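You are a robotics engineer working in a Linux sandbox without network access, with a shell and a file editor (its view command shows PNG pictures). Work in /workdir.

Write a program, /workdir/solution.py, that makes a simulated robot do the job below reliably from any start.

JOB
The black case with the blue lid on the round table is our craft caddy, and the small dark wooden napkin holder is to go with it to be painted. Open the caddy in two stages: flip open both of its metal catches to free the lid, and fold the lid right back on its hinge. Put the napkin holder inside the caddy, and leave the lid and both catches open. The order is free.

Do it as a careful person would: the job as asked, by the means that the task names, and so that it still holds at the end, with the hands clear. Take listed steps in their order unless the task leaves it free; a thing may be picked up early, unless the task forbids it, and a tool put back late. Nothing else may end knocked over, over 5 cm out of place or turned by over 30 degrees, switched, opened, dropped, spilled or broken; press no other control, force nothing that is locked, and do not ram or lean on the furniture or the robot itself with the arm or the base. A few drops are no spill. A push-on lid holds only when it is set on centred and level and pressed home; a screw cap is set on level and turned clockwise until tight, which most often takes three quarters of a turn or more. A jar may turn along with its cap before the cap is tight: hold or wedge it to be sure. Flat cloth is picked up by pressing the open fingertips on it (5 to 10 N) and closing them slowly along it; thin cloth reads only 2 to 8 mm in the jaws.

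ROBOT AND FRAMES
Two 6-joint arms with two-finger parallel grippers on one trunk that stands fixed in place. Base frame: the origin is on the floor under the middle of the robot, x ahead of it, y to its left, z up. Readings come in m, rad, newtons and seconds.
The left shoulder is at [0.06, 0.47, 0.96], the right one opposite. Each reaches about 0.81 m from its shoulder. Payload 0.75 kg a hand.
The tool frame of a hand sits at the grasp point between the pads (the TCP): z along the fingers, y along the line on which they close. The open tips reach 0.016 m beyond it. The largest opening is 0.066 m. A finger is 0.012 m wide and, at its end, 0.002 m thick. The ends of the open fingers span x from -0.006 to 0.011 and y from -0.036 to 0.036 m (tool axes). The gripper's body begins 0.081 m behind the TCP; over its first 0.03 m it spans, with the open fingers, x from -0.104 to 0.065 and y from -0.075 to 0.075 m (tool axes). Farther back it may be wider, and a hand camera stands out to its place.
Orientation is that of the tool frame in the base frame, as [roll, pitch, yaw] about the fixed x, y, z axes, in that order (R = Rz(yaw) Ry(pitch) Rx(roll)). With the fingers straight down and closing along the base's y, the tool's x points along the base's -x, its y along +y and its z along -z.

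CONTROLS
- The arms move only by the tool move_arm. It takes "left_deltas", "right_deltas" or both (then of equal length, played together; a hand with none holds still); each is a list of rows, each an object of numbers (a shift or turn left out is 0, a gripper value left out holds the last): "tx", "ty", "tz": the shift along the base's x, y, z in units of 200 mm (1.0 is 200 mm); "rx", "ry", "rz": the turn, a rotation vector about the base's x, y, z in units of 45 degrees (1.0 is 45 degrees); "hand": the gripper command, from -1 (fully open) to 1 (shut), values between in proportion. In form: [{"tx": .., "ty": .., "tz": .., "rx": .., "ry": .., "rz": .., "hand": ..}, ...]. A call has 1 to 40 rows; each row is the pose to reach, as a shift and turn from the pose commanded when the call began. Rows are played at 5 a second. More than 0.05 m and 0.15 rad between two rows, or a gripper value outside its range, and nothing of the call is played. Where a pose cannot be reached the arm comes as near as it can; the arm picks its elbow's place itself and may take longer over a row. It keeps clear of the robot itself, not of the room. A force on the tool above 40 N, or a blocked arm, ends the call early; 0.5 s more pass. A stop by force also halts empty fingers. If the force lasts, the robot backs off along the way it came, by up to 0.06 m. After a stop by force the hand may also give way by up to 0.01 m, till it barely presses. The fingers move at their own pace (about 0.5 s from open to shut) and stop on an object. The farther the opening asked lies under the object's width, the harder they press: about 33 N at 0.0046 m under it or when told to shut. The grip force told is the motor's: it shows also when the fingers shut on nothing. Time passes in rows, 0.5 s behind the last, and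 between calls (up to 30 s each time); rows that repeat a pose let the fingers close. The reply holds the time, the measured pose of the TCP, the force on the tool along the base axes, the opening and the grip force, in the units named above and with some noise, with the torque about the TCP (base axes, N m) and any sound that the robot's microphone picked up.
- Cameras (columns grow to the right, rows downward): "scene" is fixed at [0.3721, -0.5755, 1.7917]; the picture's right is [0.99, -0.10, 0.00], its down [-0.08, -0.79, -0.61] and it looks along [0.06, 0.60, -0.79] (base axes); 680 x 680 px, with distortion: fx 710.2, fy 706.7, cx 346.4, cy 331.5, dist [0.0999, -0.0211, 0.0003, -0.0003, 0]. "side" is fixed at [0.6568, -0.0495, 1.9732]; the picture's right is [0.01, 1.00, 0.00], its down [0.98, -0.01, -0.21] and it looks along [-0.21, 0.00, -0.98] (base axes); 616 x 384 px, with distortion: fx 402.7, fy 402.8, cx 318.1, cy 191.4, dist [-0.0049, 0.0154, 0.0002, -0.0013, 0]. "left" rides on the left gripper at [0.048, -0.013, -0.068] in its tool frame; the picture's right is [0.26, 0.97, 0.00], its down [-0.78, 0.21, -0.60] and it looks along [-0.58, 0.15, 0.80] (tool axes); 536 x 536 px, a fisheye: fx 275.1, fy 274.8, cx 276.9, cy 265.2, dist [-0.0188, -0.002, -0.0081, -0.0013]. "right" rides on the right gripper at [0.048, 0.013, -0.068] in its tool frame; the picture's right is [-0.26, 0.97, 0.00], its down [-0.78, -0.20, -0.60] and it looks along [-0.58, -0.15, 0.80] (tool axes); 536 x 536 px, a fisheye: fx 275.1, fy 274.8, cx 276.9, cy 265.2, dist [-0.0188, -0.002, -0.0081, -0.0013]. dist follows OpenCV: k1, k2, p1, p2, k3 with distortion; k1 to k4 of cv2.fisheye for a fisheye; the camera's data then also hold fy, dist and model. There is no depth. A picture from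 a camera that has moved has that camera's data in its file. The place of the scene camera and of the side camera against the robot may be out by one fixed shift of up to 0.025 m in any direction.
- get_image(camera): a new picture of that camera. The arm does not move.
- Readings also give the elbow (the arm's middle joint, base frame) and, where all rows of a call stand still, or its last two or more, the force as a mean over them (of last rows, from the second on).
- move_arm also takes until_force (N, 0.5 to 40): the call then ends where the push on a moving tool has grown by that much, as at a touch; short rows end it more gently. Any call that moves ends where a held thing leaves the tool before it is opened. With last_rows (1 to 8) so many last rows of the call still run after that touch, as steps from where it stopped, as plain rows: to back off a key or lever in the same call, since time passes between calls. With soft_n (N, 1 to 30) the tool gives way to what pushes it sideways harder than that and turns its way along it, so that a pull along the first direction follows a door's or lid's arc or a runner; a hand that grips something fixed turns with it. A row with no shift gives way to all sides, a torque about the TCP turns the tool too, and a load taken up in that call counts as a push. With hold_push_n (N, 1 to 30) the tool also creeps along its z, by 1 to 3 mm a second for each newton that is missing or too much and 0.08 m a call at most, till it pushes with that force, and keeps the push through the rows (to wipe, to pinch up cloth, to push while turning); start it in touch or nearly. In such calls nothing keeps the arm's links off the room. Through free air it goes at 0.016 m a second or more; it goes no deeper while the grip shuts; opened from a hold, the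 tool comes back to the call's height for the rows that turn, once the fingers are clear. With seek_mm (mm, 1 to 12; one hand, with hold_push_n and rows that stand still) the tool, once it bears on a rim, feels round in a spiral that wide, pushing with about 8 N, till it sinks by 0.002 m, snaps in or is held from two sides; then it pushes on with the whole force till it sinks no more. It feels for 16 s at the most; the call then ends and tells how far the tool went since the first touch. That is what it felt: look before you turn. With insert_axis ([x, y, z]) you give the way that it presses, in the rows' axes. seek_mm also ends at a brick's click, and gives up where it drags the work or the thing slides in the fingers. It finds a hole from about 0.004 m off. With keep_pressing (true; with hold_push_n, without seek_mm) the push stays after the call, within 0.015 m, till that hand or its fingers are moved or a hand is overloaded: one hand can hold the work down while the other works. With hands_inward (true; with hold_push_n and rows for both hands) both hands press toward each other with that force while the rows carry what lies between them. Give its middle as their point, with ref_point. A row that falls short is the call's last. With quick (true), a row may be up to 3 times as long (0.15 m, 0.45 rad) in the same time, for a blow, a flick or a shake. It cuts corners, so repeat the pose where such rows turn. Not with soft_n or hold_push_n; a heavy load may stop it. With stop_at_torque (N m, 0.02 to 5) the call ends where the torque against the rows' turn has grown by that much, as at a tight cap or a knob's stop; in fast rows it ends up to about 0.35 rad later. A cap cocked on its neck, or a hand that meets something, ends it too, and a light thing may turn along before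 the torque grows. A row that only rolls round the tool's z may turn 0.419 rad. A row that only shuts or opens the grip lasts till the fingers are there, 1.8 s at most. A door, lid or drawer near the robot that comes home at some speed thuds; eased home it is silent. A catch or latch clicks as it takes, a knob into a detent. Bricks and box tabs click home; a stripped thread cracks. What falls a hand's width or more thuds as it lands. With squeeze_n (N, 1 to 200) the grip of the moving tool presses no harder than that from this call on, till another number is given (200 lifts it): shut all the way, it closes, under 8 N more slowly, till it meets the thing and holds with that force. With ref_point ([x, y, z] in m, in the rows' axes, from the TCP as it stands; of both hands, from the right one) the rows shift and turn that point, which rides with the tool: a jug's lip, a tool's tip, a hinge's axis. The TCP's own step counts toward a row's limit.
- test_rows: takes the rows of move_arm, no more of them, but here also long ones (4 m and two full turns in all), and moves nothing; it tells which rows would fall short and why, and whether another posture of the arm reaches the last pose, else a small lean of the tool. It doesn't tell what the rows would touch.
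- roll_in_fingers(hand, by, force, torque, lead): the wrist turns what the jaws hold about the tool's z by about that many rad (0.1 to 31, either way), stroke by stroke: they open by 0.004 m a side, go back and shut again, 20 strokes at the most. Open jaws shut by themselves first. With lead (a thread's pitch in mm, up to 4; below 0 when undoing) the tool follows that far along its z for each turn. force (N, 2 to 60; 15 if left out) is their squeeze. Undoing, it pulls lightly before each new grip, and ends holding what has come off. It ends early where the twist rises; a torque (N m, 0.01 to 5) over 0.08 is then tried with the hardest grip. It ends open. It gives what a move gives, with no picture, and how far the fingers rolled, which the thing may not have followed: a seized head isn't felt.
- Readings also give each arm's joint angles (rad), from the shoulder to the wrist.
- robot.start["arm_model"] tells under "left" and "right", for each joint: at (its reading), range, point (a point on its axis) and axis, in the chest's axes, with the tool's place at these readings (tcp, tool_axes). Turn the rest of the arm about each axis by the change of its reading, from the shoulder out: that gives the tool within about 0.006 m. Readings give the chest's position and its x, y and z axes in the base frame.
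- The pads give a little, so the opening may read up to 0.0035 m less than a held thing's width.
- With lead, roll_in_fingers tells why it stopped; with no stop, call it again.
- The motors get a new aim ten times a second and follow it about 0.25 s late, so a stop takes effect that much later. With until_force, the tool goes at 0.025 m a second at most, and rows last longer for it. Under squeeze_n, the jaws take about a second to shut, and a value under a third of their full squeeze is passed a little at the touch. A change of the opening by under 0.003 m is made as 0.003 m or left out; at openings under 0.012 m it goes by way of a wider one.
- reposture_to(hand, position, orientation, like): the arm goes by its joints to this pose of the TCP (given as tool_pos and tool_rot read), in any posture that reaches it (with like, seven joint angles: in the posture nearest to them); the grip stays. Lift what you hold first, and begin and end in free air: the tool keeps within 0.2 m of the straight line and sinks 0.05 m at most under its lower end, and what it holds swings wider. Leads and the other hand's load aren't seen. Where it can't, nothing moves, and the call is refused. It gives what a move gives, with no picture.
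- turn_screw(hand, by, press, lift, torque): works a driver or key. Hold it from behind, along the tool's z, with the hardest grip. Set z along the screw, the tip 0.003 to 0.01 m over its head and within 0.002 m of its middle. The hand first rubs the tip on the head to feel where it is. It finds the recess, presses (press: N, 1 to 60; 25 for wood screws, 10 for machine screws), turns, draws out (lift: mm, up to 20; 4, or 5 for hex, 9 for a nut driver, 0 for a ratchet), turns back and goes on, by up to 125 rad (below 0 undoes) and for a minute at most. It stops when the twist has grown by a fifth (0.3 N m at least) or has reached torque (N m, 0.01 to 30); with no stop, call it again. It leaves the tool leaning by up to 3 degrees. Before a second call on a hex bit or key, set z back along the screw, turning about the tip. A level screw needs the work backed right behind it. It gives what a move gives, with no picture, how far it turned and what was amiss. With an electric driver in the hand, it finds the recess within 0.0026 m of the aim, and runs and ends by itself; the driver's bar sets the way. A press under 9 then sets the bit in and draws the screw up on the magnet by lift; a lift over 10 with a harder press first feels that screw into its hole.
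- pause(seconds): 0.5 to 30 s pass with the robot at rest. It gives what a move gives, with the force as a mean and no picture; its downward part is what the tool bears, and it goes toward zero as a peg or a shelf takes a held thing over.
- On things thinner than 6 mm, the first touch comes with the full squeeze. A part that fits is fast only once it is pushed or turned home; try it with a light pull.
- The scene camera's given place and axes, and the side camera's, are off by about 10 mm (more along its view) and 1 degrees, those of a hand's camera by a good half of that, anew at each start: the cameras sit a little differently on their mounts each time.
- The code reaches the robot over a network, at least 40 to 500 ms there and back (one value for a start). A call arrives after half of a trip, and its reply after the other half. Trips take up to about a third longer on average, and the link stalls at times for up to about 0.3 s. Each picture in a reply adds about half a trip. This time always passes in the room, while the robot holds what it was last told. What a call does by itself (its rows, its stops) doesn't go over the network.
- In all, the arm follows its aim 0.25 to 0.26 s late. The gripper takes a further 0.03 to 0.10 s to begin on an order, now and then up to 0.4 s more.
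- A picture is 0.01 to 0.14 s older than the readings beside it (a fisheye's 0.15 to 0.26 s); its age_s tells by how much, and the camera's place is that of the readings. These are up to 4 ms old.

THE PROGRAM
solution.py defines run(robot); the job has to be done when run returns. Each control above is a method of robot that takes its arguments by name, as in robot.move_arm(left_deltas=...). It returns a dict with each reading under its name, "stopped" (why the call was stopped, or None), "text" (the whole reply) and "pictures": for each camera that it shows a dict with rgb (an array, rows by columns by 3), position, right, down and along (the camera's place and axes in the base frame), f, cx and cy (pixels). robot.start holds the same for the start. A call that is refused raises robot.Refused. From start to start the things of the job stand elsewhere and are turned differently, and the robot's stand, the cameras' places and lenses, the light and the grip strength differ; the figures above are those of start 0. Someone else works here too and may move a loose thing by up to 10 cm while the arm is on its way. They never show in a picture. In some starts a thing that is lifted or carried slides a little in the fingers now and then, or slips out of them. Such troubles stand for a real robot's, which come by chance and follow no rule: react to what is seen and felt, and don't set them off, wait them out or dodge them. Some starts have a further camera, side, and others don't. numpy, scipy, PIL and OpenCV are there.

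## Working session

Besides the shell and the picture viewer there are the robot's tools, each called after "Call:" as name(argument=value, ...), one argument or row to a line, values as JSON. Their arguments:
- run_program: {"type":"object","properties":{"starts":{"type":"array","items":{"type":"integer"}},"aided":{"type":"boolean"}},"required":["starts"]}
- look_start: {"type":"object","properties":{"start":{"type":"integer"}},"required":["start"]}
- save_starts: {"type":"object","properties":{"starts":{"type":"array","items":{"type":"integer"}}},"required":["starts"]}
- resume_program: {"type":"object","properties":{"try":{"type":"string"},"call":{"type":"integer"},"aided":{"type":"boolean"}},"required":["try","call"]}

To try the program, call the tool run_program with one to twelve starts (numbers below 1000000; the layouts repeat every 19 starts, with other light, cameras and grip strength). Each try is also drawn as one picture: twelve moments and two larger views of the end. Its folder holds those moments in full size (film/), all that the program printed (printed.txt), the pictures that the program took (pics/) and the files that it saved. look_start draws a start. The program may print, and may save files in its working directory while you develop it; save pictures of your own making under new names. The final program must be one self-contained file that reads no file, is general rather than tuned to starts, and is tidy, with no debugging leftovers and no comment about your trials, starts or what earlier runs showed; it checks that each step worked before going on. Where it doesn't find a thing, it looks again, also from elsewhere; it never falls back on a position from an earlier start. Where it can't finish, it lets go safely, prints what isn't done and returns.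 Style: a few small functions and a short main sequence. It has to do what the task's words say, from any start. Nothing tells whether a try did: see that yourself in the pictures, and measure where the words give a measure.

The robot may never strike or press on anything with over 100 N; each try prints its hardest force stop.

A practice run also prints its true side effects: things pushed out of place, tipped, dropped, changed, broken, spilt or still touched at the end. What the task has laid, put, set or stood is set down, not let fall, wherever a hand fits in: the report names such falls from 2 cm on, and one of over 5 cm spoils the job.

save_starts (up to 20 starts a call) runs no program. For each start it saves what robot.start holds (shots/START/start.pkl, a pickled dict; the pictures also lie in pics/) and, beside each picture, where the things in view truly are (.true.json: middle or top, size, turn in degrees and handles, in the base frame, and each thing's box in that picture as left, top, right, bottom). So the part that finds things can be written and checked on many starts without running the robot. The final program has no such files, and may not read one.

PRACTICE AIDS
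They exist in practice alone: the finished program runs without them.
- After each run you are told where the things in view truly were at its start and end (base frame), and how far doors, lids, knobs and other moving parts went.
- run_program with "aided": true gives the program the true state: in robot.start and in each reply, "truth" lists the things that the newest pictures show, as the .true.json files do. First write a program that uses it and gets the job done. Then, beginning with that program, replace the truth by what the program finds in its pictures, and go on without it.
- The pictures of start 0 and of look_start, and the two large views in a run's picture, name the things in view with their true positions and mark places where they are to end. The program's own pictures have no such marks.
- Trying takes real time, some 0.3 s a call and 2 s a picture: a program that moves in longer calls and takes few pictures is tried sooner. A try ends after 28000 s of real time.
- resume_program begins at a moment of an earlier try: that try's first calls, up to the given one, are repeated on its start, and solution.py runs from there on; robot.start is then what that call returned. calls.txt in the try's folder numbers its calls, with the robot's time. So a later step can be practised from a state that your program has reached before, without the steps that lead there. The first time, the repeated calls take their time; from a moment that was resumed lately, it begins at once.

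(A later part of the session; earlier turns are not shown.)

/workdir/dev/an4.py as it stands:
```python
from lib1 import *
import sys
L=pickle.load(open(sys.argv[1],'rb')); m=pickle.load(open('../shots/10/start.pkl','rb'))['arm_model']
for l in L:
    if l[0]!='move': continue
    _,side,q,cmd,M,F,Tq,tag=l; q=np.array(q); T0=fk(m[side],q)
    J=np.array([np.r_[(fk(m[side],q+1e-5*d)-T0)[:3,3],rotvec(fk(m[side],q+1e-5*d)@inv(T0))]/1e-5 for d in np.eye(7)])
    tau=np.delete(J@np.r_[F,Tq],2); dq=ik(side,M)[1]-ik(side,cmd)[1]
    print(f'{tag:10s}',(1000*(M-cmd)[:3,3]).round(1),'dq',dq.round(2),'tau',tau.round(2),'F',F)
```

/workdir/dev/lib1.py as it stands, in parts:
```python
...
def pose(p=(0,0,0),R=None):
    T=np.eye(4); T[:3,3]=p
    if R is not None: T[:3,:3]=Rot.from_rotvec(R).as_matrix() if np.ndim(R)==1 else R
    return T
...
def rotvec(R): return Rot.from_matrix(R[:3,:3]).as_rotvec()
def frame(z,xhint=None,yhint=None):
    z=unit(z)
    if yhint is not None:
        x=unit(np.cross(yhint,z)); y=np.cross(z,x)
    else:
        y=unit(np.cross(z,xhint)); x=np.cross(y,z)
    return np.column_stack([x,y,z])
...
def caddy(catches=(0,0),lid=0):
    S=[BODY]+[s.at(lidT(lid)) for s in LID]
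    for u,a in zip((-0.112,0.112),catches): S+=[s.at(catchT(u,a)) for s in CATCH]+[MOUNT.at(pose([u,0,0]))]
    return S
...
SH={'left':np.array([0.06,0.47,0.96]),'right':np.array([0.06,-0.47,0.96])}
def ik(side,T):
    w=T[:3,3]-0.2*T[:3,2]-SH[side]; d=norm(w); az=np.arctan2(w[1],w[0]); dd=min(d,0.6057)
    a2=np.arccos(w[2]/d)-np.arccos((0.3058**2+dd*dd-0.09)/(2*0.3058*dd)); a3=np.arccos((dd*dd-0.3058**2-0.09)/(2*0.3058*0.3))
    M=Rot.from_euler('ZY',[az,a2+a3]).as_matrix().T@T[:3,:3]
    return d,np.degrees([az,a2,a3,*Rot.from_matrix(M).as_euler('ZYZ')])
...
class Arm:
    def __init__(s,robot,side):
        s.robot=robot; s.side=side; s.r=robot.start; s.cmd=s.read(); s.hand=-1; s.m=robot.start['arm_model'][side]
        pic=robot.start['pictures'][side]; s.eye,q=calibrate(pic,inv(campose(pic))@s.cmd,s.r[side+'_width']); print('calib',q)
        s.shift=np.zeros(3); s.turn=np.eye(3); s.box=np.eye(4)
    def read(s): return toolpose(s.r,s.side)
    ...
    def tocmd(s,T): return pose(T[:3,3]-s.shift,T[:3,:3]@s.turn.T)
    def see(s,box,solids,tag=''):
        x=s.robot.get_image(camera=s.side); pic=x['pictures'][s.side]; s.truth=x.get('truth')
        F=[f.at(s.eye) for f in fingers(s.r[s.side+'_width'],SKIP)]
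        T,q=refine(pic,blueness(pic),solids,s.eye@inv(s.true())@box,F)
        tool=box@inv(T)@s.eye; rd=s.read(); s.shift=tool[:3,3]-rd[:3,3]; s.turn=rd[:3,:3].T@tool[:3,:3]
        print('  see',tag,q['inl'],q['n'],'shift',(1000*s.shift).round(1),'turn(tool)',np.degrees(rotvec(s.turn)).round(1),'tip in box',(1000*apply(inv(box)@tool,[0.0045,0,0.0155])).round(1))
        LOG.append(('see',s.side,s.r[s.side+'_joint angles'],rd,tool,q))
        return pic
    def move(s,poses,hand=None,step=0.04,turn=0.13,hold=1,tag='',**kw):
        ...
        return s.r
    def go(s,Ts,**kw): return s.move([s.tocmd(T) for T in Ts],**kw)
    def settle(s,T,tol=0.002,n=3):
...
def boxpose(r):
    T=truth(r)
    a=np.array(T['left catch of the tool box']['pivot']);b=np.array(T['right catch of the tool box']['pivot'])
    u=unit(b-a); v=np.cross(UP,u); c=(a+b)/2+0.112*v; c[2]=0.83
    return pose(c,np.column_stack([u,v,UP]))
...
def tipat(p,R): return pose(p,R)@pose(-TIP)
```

```bash
cd /workdir/dev && python3 an4.py ../runs/005_start10/log.pkl | cut -c1-150 | head -30
```

```text
start      [-3.9  0.  -6.6] dq [ 0.02 -0.17  1.25 -0.07 -0.13 -0.03] tau [-0.29  2.49  6.77 -0.02  4.71  0.04] F [-20.9, -0.5, -6.1]
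wait       [-3.8  0.  -6.7] dq [ 0.02 -0.19  1.31 -0.07 -0.23 -0.03] tau [0.42 1.89 6.43 0.25 4.7  0.07] F [-21.2, 0.8, -5.0]
wait       [-3.8  0.  -6.7] dq [ 0.02 -0.19  1.31 -0.07 -0.23 -0.03] tau [0.25 1.97 6.39 0.15 4.64 0.01] F [-20.8, 0.4, -5.1]
z-0.005    [-0.9 -0.1 -1.8] dq [ 0.01 -0.16  0.58 -0.06 -0.39 -0.04] tau [ 0.06 -3.41 -3.84  0.02 -1.48 -0.  ] F [6.8, 0.1, 7.6]
z-0.01     [-1.  -0.1 -1.5] dq [ 0.01 -0.18  0.55 -0.06 -0.34 -0.04] tau [-0.05 -3.48 -3.72 -0.07 -1.34  0.01] F [6.0, 0.0, 7.6]
z-0.015    [-1.3 -0.3 -1.1] dq [-0.02 -0.24  0.58 -0.05 -0.3  -0.07] tau [ 0.05 -3.34 -3.7  -0.01 -1.38 -0.  ] F [6.3, 0.1, 7.3]
z-0.02     [-1.2 -0.2 -0.5] dq [-0.   -0.26  0.51 -0.06 -0.27 -0.05] tau [-0.15 -3.75 -3.95 -0.08 -1.4  -0.03] F [6.2, -0.3, 8.0]
z-0.025    [-0.9 -0.1 -0.2] dq [ 0.01 -0.27  0.51 -0.06 -0.37 -0.04] tau [-0.35 -3.33 -3.23 -0.14 -0.98 -0.01] F [4.4, -0.6, 7.1]
z-0.03     [-1.6  0.   0.1] dq [ 0.02 -0.35  0.54 -0.07 -0.21 -0.02] tau [ 0.18 -3.9  -3.73 -0.   -1.15 -0.03] F [4.8, 0.3, 8.1]
z-0.025    [-2.7  0.2 -5.7] dq [ 0.05 -0.27  1.45 -0.08 -0.91  0.01] tau [-0.43  1.1   4.51 -0.18  2.81 -0.04] F [-16.0, -0.8, -3.8]
z-0.02     [-2.8 -0.3 -7.3] dq [-0.01 -0.17  1.54 -0.05 -0.93 -0.07] tau [-0.21  2.19  6.52 -0.1   3.96 -0.02] F [-21.3, -0.4, -6.3]
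z-0.015    [-3.4 -0.2 -9.3] dq [-0.   -0.14  1.8  -0.06 -1.   -0.05] tau [0.3  2.9  6.53 0.05 3.77 0.  ] F [-19.3, 0.6, -7.4]
z-0.01     [-2.6 -0.2 -8.7] dq [-0.   -0.01  1.48 -0.06 -0.8  -0.06] tau [-0.34  2.49  6.3  -0.17  3.76 -0.03] F [-19.7, -0.6, -7.0]
z-0.005    [ -3.   -0.1 -10.6] dq [ 0.01  0.06  1.68 -0.06 -0.84 -0.04] tau [-0.86  3.05  6.65 -0.28  3.82 -0.03] F [-19.7, -1.6, -8.2]
z0         [-2.5 -0.5 -9.6] dq [-0.04  0.04  1.53 -0.04 -0.8  -0.1 ] tau [-0.1   2.64  6.13 -0.07  3.64 -0.02] F [-18.8, -0.2, -7.5]
z0.005     [ -2.9   0.  -10.3] dq [ 0.02 -0.03  1.77 -0.07 -0.9  -0.03] tau [-0.51  2.77  6.18 -0.18  3.68 -0.04] F [-18.7, -1.0, -7.8]
down0.003  [-1.1  0.   0.6] dq [-0.   -0.32  0.44  0.   -0.25 -0.19] tau [ 0.18 -3.61 -3.53  0.05 -1.09 -0.  ] F [4.8, 0.3, 7.3]
up0.003    [ -1.8   0.  -19.2] dq [ 0.02  0.89  1.79 -0.07 -1.04 -0.03] tau [0.1  3.93 4.97 0.06 2.17 0.02] F [-10.2, 0.2, -8.7]
down0.01   [-1.7  0.  -0.6] dq [-0.   -0.33  0.64  0.   -0.34 -0.19] tau [-0.3  -3.14 -3.51 -0.11 -1.22 -0.03] F [6.0, -0.6, 6.5]
up0.01     [ -1.5  -0.1 -19.3] dq [ 0.01  1.03  1.55 -0.07 -0.83 -0.04] tau [-0.06  4.14  5.07 -0.06  2.19 -0.02] F [-10.0, -0.1, -9.0]
down0.04   [-1.9  0.1 -1. ] dq [ 0.01 -0.35  0.76 -0.01 -0.43 -0.17] tau [ 0.   -3.61 -3.91 -0.02 -1.37 -0.01] F [6.3, 0.0, 7.3]
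up0.04     [ -1.8  -0.3 -18.6] dq [-0.01  1.    1.46 -0.05 -0.64 -0.07] tau [-0.3   4.22  5.12 -0.13  2.18  0.  ] F [-10.0, -0.5, -9.2]
left0.003  [ -2.4  -0.8 -10.4] dq [-0.08  0.08  1.61  0.06 -0.86 -0.08] tau [-0.46  2.27  4.82  0.07  2.83  0.03] F [-14.2, -2.4, -6.1]
right0.003 [  0.1   0.9 -14.1] dq [ 0.13  1.01  0.72 -0.12 -0.43  0.09] tau [ 0.85 -1.26 -3.67  0.16 -2.29 -0.06] F [12.4, 1.5, 4.0]
left0.01   [ -2.6  -1.  -10.7] dq [-0.05  0.04  1.73 -0.08 -0.92  0.01] tau [-0.8   3.61  6.82  0.01  3.85  0.06] F [-18.9, -3.4, -9.2]
right0.01  [ -0.1   0.7 -13.5] dq [ 0.11  0.92  0.76 -0.11 -0.45  0.07] tau [ 0.36 -2.14 -4.65  0.01 -2.66 -0.03] F [14.2, 0.7, 6.0]
left0.04   [ -2.7  -0.4 -11.7] dq [-0.03  0.04  1.93  0.03 -1.13 -0.01] tau [-0.44  3.28  6.44  0.17  3.66  0.05] F [-18.3, -2.8, -8.5]
right0.04  [  0.7   1.8 -13. ] dq [ 0.24  0.98  0.63 -0.18 -0.54  0.22] tau [-0.22 -1.96 -5.14 -0.15 -3.11 -0.01] F [16.9, -0.3, 6.0]
back0.003  [  1.1   0.  -16.7] dq [ 0.03  1.64  0.42 -0.08 -0.31 -0.02] tau [ 0.26 -0.71 -5.83  0.07 -3.62 -0.01] F [20.1, 0.5, 4.3]
fwd0.003   [-3.   0.3 -6.5] dq [ 0.06 -0.36  1.7  -0.09 -0.95  0.01] tau [ 0.22  2.56  7.2  -0.02  4.52 -0.03] F [-23.5, 0.4, -8.0]
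```

```bash
cd /workdir/dev && python3 - <<'E'
s=open('lib1.py').read()
s=s.replace("LOG=[]",'''def fk2(side,q):
    a=np.radians(q); R1=Rot.from_euler('ZY',[a[0],a[1]]).as_matrix(); R2=Rot.from_euler('ZY',[a[0],a[1]+a[2]]).as_matrix(); R=R2@Rot.from_euler('ZYZ',a[3:]).as_matrix()
    return pose(SH[side]+0.3058*R1[:,2]+0.3*R2[:,2]+0.2*R[:,2],R)
def sag(q,way):
    a=np.radians(q); r=0.3058*np.sin(a[1])+0.3*np.sin(a[1]+a[2])
    return np.array([0,2.3*r-0.45,1.1*np.sin(a[1]+a[2])**2,0,-0.45,0])-way*np.array([0.25,0.6+r,0.6,0.15,0.1,0.15])
def between(A,T,step,turn):
    w=rotvec(T@inv(A)); d=T[:3,3]-A[:3,3]
    n=int(max(1,np.ceil(norm(d)/step),np.ceil(norm(w)/turn)))
    return [pose(A[:3,3]+d*i/n,Rot.from_rotvec(w*i/n).as_matrix()@A[:3,:3]) for i in range(1,n+1)]
LOG=[]''',1)
s=s.replace("""    def go(s,Ts,**kw): return s.move([s.tocmd(T) for T in Ts],**kw)""","""    def go(s,Ts,step=0.03,turn=0.11,**kw):
        A=s.read(); q0=ik(s.side,A)[1]; out=[]
        for T in Ts:
            T=s.tocmd(T)
            for P in between(A,T,step,turn):
                d,q=ik(s.side,P)
                if d>0.603: print('   !!! far',d)
                s.way=np.clip(s.way+(q-q0)/0.3,-1,1); q0=q; out.append(fk2(s.side,q-sag(q,s.way)))
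            A=T
        r=s.move(out,step=0.049,turn=0.149,**kw); print('      goal err',(1000*(s.read()-A)[:3,3]).round(1),np.degrees(rotvec(s.read()@inv(A))).round(1)); return r""")
s=s.replace("s.box=np.eye(4)","s.box=np.eye(4); s.way=np.zeros(6)")
open('lib1.py','w').write(s)
E
cat > e5.py <<'E'
def run(robot):
    box=boxpose(robot.start); A=Arm(robot,'right'); A.box=box; cs=[0,0]
    for i,u in enumerate((-0.112,0.112)):
        box=boxpose(A.r); A.box=box
        at=lambda p,R:box@tipat(p,R)
        R=frame([0.1+0.35*i,-0.09,-1],xhint=[-1,0,0])
        A.go([at([u-0.03,-0.11,0.235],R)],hold=2,tag='above',hand=-1); A.see(box,caddy(cs))
        A.go([at([u,-0.076,0.21],R),at([u,-0.076,0.183],R)],hand=1,tag='near')
        A.go([at([u,-0.076,0.145],R)],tag='press',step=0.01)
        base=A.cmd.copy()
        for w in (0.008,0.016,0.024,0.036,0.05,0.066):
            A.move([pose(box[:3,1]*-w/2)@base],tag=f'w{w}',hand=1-w/0.033,step=0.005)
        A.go([at([u,-0.108,0.215],R)],tag='up'); robot.get_image(camera='scene')
        A.go([at([u,-0.10,0.20],R)],hand=1,tag='shut')
        for v,z in[(-0.11,0.175),(-0.125,0.168),(-0.14,0.16),(-0.155,0.145),(-0.165,0.13),(-0.17,0.115),(-0.17,0.10),(-0.17,0.09)]:
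            A.go([at([u,v,z],R)],tag=f'arc{v},{z}',step=0.006)
        robot.get_image(camera='right')
        A.go([at([u,-0.16,0.22],R)],tag='up'); robot.get_image(camera='scene'); cs[i]=95
E
cat lib1.py e5.py > ../solution.py
```

```text
(no output)
```

Call:
run_program(
  starts=[4],
  aided=true,
)

```text
start 4: the program ran to its end; ended at 65 s after 48 calls; force stops 1, the hardest at 42 N; side effects: none; picture: runs/006_start4/film.png
truly, at the start (base frame, m): left catch of the tool box middle [0.375, -0.217, 0.987], turned to -0.0 degrees (shut 0.0, open 95.0); right catch of the tool box middle [0.568, -0.33, 0.987], turned to -0.0 degrees (shut 0.0, open 95.0); tool box lid middle [0.527, -0.178, 0.997], turned to -0.0 degrees (shut 0.0, open 105.0); napkin holder middle [0.506, 0.264, 0.867], turned -47.0 degrees; tool box middle [0.528, -0.177, 0.891], turned -30.0 degrees; blue reel of thread middle [0.457, -0.4, 0.85], turned 90.0 degrees
truly, at the end (base frame, m): left catch of the tool box middle [0.326, -0.299, 0.93], turned to 95.0 degrees (shut 0.0, open 95.0); right catch of the tool box middle [0.52, -0.41, 0.935], turned to 90.3 degrees (shut 0.0, open 95.0); tool box lid middle [0.504, -0.213, 0.997], turned to -0.0 degrees (shut 0.0, open 105.0); napkin holder middle [0.506, 0.264, 0.867], turned -47.0 degrees; tool box middle [0.505, -0.212, 0.891], turned -30.0 degrees; blue reel of thread middle [0.457, -0.4, 0.85], turned 90.0 degrees
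truly, parts that move: left catch of the tool box turns from 0 (shut) to 95 (open) degrees: -0 at the start, -0 to 95 on the way, 95 at the end; right catch of the tool box turns from 0 (shut) to 95 (open) degrees: -0 at the start, -0 to 90.3 on the way, 90.3 at the end; tool box lid turns from 0 (shut) to 105 (open) degrees: -0 at the start, -0 to -0 on the way, -0 at the end
.5  0.3] F [15.0, 14.5, 25.9] w 0.066 0.2 d0.519 tip [108.3 -90.6 180.6] 95.0 17.2 -0.0[0.505, -0.208, 0.891]0
up r err [-1.  1.  0.] dq [-0.1 -0.5  0.6  0.6 -0.6 -0.5] F [-18.5, -7.4, -9.1] w 0.066 0.1 d0.555 tip [ 114.2 -106.7  220.7] 95.0 17.2 -0.0[0.505, -0.211, 0.891]0
      goal err [2.4 0.  5.8] [ 0.9 -0.5  0.3]
shut r err [ 1. -1.  4.] dq [-0.3 -0.1 -0.7  0.6  0.4 -0.8] F [2.8, 1.1, 6.6] w 0.0 25.8 d0.550 tip [112.2 -98.5 202.5] 95.0 17.2 -0.0[0.505, -0.211, 0.891]0
      goal err [0.9 1.2 2.6] [0.2 0.2 0.3]
arc-0.11,0.175 r err [  2.   3. -12.] dq [-0.1  1.6 -0.5  1.   0.1 -1. ] F [19.9, 9.0, 6.5] w 0.0 26.0 d0.532 tip [ 113.2 -109.8  180.8] 95.0 17.2 -0.0[0.505, -0.211, 0.891]0
      goal err [ 1.2 -0.6  5.9] [ 0.7 -0.1  0.2]
arc-0.125,0.168 r err [ 2.  6. -5.] dq [ 0.2  1.  -0.8  0.9  0.  -0.9] F [16.4, 9.6, 8.6] w 0.0 26.1 d0.518 tip [ 112.6 -121.8  180.8] 95.0 17.2 -0.0[0.505, -0.211, 0.891]0
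      goal err [ 1.6  2.4 12.8] [ 1.1 -1.   0.4]
arc-0.14,0.16 r err [ 1.  4. -9.] dq [ 0.1  1.2 -0.4  0.8  0.2 -0.6] F [15.1, 6.9, 4.1] w 0.0 25.8 d0.505 tip [ 112.3 -138.9  167.9] 95.0 24.7 -0.0[0.505, -0.212, 0.891]0
      goal err [0.6 0.6 8. ] [ 0.7 -0.4 -0. ]
arc-0.155,0.145 r err [  1.   2. -12.] dq [-0.2  1.5 -0.4  0.9  0.1 -1.2] F [17.1, 7.8, 3.4] w 0.0 25.5 d0.489 tip [ 113.9 -155.3  149.8] 95.0 40.7 -0.0[0.505, -0.212, 0.891]0
      goal err [ 1.6 -1.2  4.9] [0.5 0.  0.2]
arc-0.165,0.13 r err [  0.   2. -11.] dq [-0.2  1.3 -0.2  1.   0.1 -1.3] F [17.5, 6.0, 1.9] w 0.0 25.5 d0.476 tip [ 113.3 -165.5  135. ] 95.0 51.3 -0.0[0.505, -0.212, 0.891]0
      goal err [ 1.  -1.2  5.1] [0.5 0.  0.2]
arc-0.17,0.115 r err [-1.  0.  2.] dq [-0.1 -0.3 -0.2  0.8  0.4 -0.9] F [5.8, 2.2, 4.5] w 0.0 25.4 d0.466 tip [ 112.8 -172.   120.6] 95.0 66.0 -0.0[0.505, -0.212, 0.891]0
      goal err [-0.1 -2.3  5.7] [ 0.3  0.1 -0.3]
arc-0.17,0.1 r err [ 2. -2.  9.] dq [-0.5 -0.9 -0.4  0.6 -0.  -0.8] F [6.9, 0.7, 13.1] w 0.0 25.7 d0.460 tip [ 115.3 -170.6  107.1] 95.0 90.3 -0.0[0.505, -0.212, 0.891]0
      goal err [ 2.6 -2.1  7.1] [ 0.4 -0.5 -0.1]
arc-0.17,0.09 r err [ 4. -2. 18.] dq [-0.7 -1.8 -0.8  0.9  0.  -0.9] F [4.8, -1.4, 17.2] w 0.0 25.6 d0.457 tip [ 116.3 -168.6  106.4] 95.0 90.3 -0.0[0.505, -0.212, 0.891]0
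      goal err [ 4.  -0.9 16.4] [ 1.  -1.6 -0.2]
up r err [-2. -1.  1.] dq [-0.3 -0.3 -0.   0.8  0.3 -0.5] F [-17.0, -6.7, -8.0] w 0.0 25.5 d0.526 tip [ 111.5 -157.3  231.4] 95.0 90.3 -0.0[0.505, -0.212, 0.891]0
      goal err [ 0.5  2.4 11.5] [ 1.1 -0.7  0.2]
```

```bash
cd /workdir; cut -c1-200 runs/006_start4/printed.txt | head -42
```

```text
calib {'n': 96, 'inl': 83, 'sd': array([0.0044, 0.0044, 0.0024, 0.0005, 0.0004, 0.0004])}
above r err [-1. -1. -3.] dq [ 0.1  0.1  0.6 -0.3 -0.  -0.1] F [-9.9, -12.3, -8.9] w 0.066 0.0 d0.524 tip [-142.4 -107.1  236.6] -0.0 -0.0 -0.0[0.528, -0.177, 0.891]0
      goal err [1.1 2.8 1.6] [-0.3 -0.3  0.2]
  see  103 122 shift [-1.4 -6.2 -3. ] turn(tool) [1.1 2.8 2.5] tip in box [-141.2 -113.3  233.8]
near r err [-3.  1. -4.] dq [ 0.6  0.2  0.5 -0.4  0.1  0. ] F [4.9, 5.7, 6.4] w 0.0 26.0 d0.526 tip [-113.1  -77.6  187.5] -0.0 -0.0 -0.0[0.528, -0.177, 0.891]0
      goal err [-1.9 -0.7  4.5] [-0.3 -0.5  0.1]
press r err [-3. -1. 35.] dq [ 0.6 -3.4 -1.6 -1.   1.9 -0.2] F [-3.5, -2.9, -2.1] w 0.0 0.0 d0.507 tip [-112.2  -77.6  179. ] -0.0 0.0 -0.0[0.528, -0.177, 0.891]0
     > stopped in row 6 (right hand): the force on the tool passed its limit at 42 N (the readings are from after the stop); the commanded pose is now the measured one
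      goal err [-1.7 -1.6 34.1] [ 1.4 -2.6  0.1]
w0.008 r err [2. 3. 0.] dq [ 0.1  0.5 -0.7 -0.  -0.1  0.1] F [13.8, 14.6, 10.9] w 0.0072 0.0 d0.508 tip [-112.3  -77.8  179. ] 0.0 -0.0 -0.0[0.528, -0.177, 0.891]0
w0.016 r err [3. 4. 0.] dq [ 0.2  0.9 -1.4 -0.1  0.4  0.1] F [15.5, 16.3, 10.5] w 0.0156 0.1 d0.505 tip [-112.2  -80.5  179.4] 0.1 -0.0 -0.0[0.524, -0.18, 0.891]0
w0.024 r err [2. 5. 0.] dq [ 0.2  0.8 -1.3  0.1  0.2 -0.1] F [13.8, 15.7, 11.9] w 0.0228 0.0 d0.502 tip [-112.6  -84.2  179.4] 0.1 -0.0 -0.0[0.52, -0.183, 0.891]0
w0.036 r err [2. 5. 1.] dq [ 0.3  0.8 -1.2 -0.1  0.2 -0.4] F [13.2, 16.6, 10.1] w 0.0352 0.1 d0.497 tip [-112.7  -90.7  179.7] 0.1 -0.0 -0.0[0.513, -0.189, 0.891]0
w0.05 r err [2. 4. 1.] dq [ 0.1  0.7 -1.2  0.2  0.4 -0.4] F [10.7, 13.6, 10.5] w 0.0504 1.5 d0.491 tip [-112.4  -98.3  180.2] 8.7 -0.0 -0.0[0.511, -0.191, 0.891]0
w0.066 r err [2. 4. 1.] dq [ 0.3  0.5 -0.8 -0.1 -0.1  0.3] F [11.4, 13.8, 8.6] w 0.066 0.0 d0.485 tip [-112.6 -105.9  180.1] 20.2 -0.0 -0.0[0.511, -0.19, 0.891]0
up r err [-1. -0.  2.] dq [ 0.  -0.4  0.2  0.  -0.2  0. ] F [-11.3, -11.0, -8.3] w 0.066 0.1 d0.521 tip [-110.1 -104.8  222. ] 20.7 -0.0 -0.0[0.511, -0.19, 0.891]0
      goal err [3.1 1.6 7. ] [ 0.8 -0.6 -0.2]
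shut r err [ 1. -2.  7.] dq [-0.3 -0.6 -0.5 -0.   0.4 -0.4] F [2.6, 1.4, 5.8] w 0.0 22.5 d0.515 tip [-111.2  -99.7  205.8] 20.7 -0.0 -0.0[0.511, -0.19, 0.891]0
      goal err [ 0.7 -0.2  5.8] [ 0.3 -0.2 -0. ]
arc-0.11,0.175 r err [ 1.  2. -6.] dq [ 0.2  1.2 -0.5 -0.1  0.3 -0.3] F [11.8, 12.7, 4.5] w 0.0 22.5 d0.494 tip [-112.5 -108.5  182.3] 20.7 -0.0 -0.0[0.511, -0.19, 0.891]0
      goal err [0.2 1.4 7.3] [ 0.4 -0.5  0.1]
arc-0.125,0.168 r err [ 1.  4. -2.] dq [ 0.3  0.8 -0.7 -0.   0.2  0.1] F [10.3, 12.4, 7.2] w 0.0 22.2 d0.478 tip [-111.6 -122.5  178.8] 20.7 -0.0 -0.0[0.511, -0.19, 0.891]0
      goal err [ 1.4  1.6 10.8] [ 0.9 -1.  -0.2]
arc-0.14,0.16 r err [ 1.  2. -4.] dq [ 0.1  0.9 -0.4  0.   0.3 -0. ] F [10.3, 10.5, 5.1] w 0.0 22.4 d0.461 tip [-110.9 -139.4  167.6] 22.5 -0.0 -0.0[0.511, -0.191, 0.891]0
      goal err [ 1.1 -0.2  7.6] [ 0.5 -0.5 -0.1]
arc-0.155,0.145 r err [ 1.  2. -3.] dq [ 0.   0.9 -0.6  0.2  0.5 -0.3] F [11.0, 10.5, 3.1] w 0.0 22.5 d0.441 tip [-110.5 -153.8  153.2] 35.9 -0.0 -0.0[0.511, -0.191, 0.891]0
      goal err [1.7 0.1 8.2] [ 0.5 -0.4  0. ]
arc-0.165,0.13 r err [ 1.  1. -2.] dq [ 0.1  0.8 -0.6 -0.   0.5 -0.3] F [6.9, 6.0, -1.1] w 0.0 22.5 d0.425 tip [-109.7 -163.8  138.9] 46.1 -0.0 -0.0[0.511, -0.191, 0.891]0
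      goal err [ 2.4 -0.2  8.9] [ 0.4 -0.7 -0.2]
arc-0.17,0.115 r err [ 0. -0.  7.] dq [-0.1 -1.  -0.2  0.   0.3 -0.4] F [0.6, 1.7, 6.0] w 0.0 22.0 d0.414 tip [-109.4 -170.   121.9] 58.3 -0.0 -0.0[0.511, -0.191, 0.891]0
      goal err [ 2.1 -1.4  6.9] [ 0.3 -0.5 -0.1]
arc-0.17,0.1 r err [ 0. -2.  7.] dq [-0.3 -1.1 -0.1  0.1  0.4 -0.2] F [1.7, -0.3, 6.7] w 0.0 22.9 d0.407 tip [-110.3 -170.7  105.4] 87.3 -0.0 -0.0[0.511, -0.191, 0.891]0
      goal err [ 1.  -1.5  5.4] [ 0.1 -0.2 -0.3]
arc-0.17,0.09 r err [ 2. -2. 14.] dq [-0.4 -1.7 -0.7 -0.   1.2 -0.5] F [2.5, 1.2, 22.1] w 0.0 22.3 d0.402 tip [-109.9 -170.5  101.9] 95.0 -0.0 -0.0[0.511, -0.191, 0.891]0
      goal err [ 1.4 -1.5 11.9] [ 0.1 -0.6 -0. ]
up r err [ 0. -2.  3.] dq [-0.4 -0.4 -0.1  0.1  0.1 -0.3] F [-8.7, -9.6, -9.0] w 0.0 22.8 d0.485 tip [-111.3 -157.4  232.3] 95.0 -0.0 -0.0[0.511, -0.191, 0.891]0
      goal err [ 1.7  1.6 12.3] [ 1.2 -1.   0.3]
above r err [-1.  1.  0.] dq [-0.1 -0.  -0.2  0.7  0.3 -0.7] F [-13.7, -5.2, -4.2] w 0.066 0.1 d0.546 tip [  85.1 -108.7  241.4] 95.0 -0.0 -0.0[0.511, -0.191, 0.891]0
      goal err [ 3.3 -0.3  6.4] [ 0.5 -0.3  0.2]
  see  70 106 shift [-1.5 -5.6 -5.9] turn(tool) [-0.2  3.1  3.3] tip in box [  84.6 -107.8  238.4]
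near r err [  3.  -1. -12.] dq [-0.5  1.4 -0.5  0.8  0.1 -1.1] F [18.1, 8.6, 6.8] w 0.0 25.6 d0.559 tip [113.9 -77.2 191.1] 95.0 -0.0 -0.0[0.511, -0.191, 0.891]0
      goal err [ 1.1 -2.1  8.2] [ 0.6 -0.3  0.3]
```

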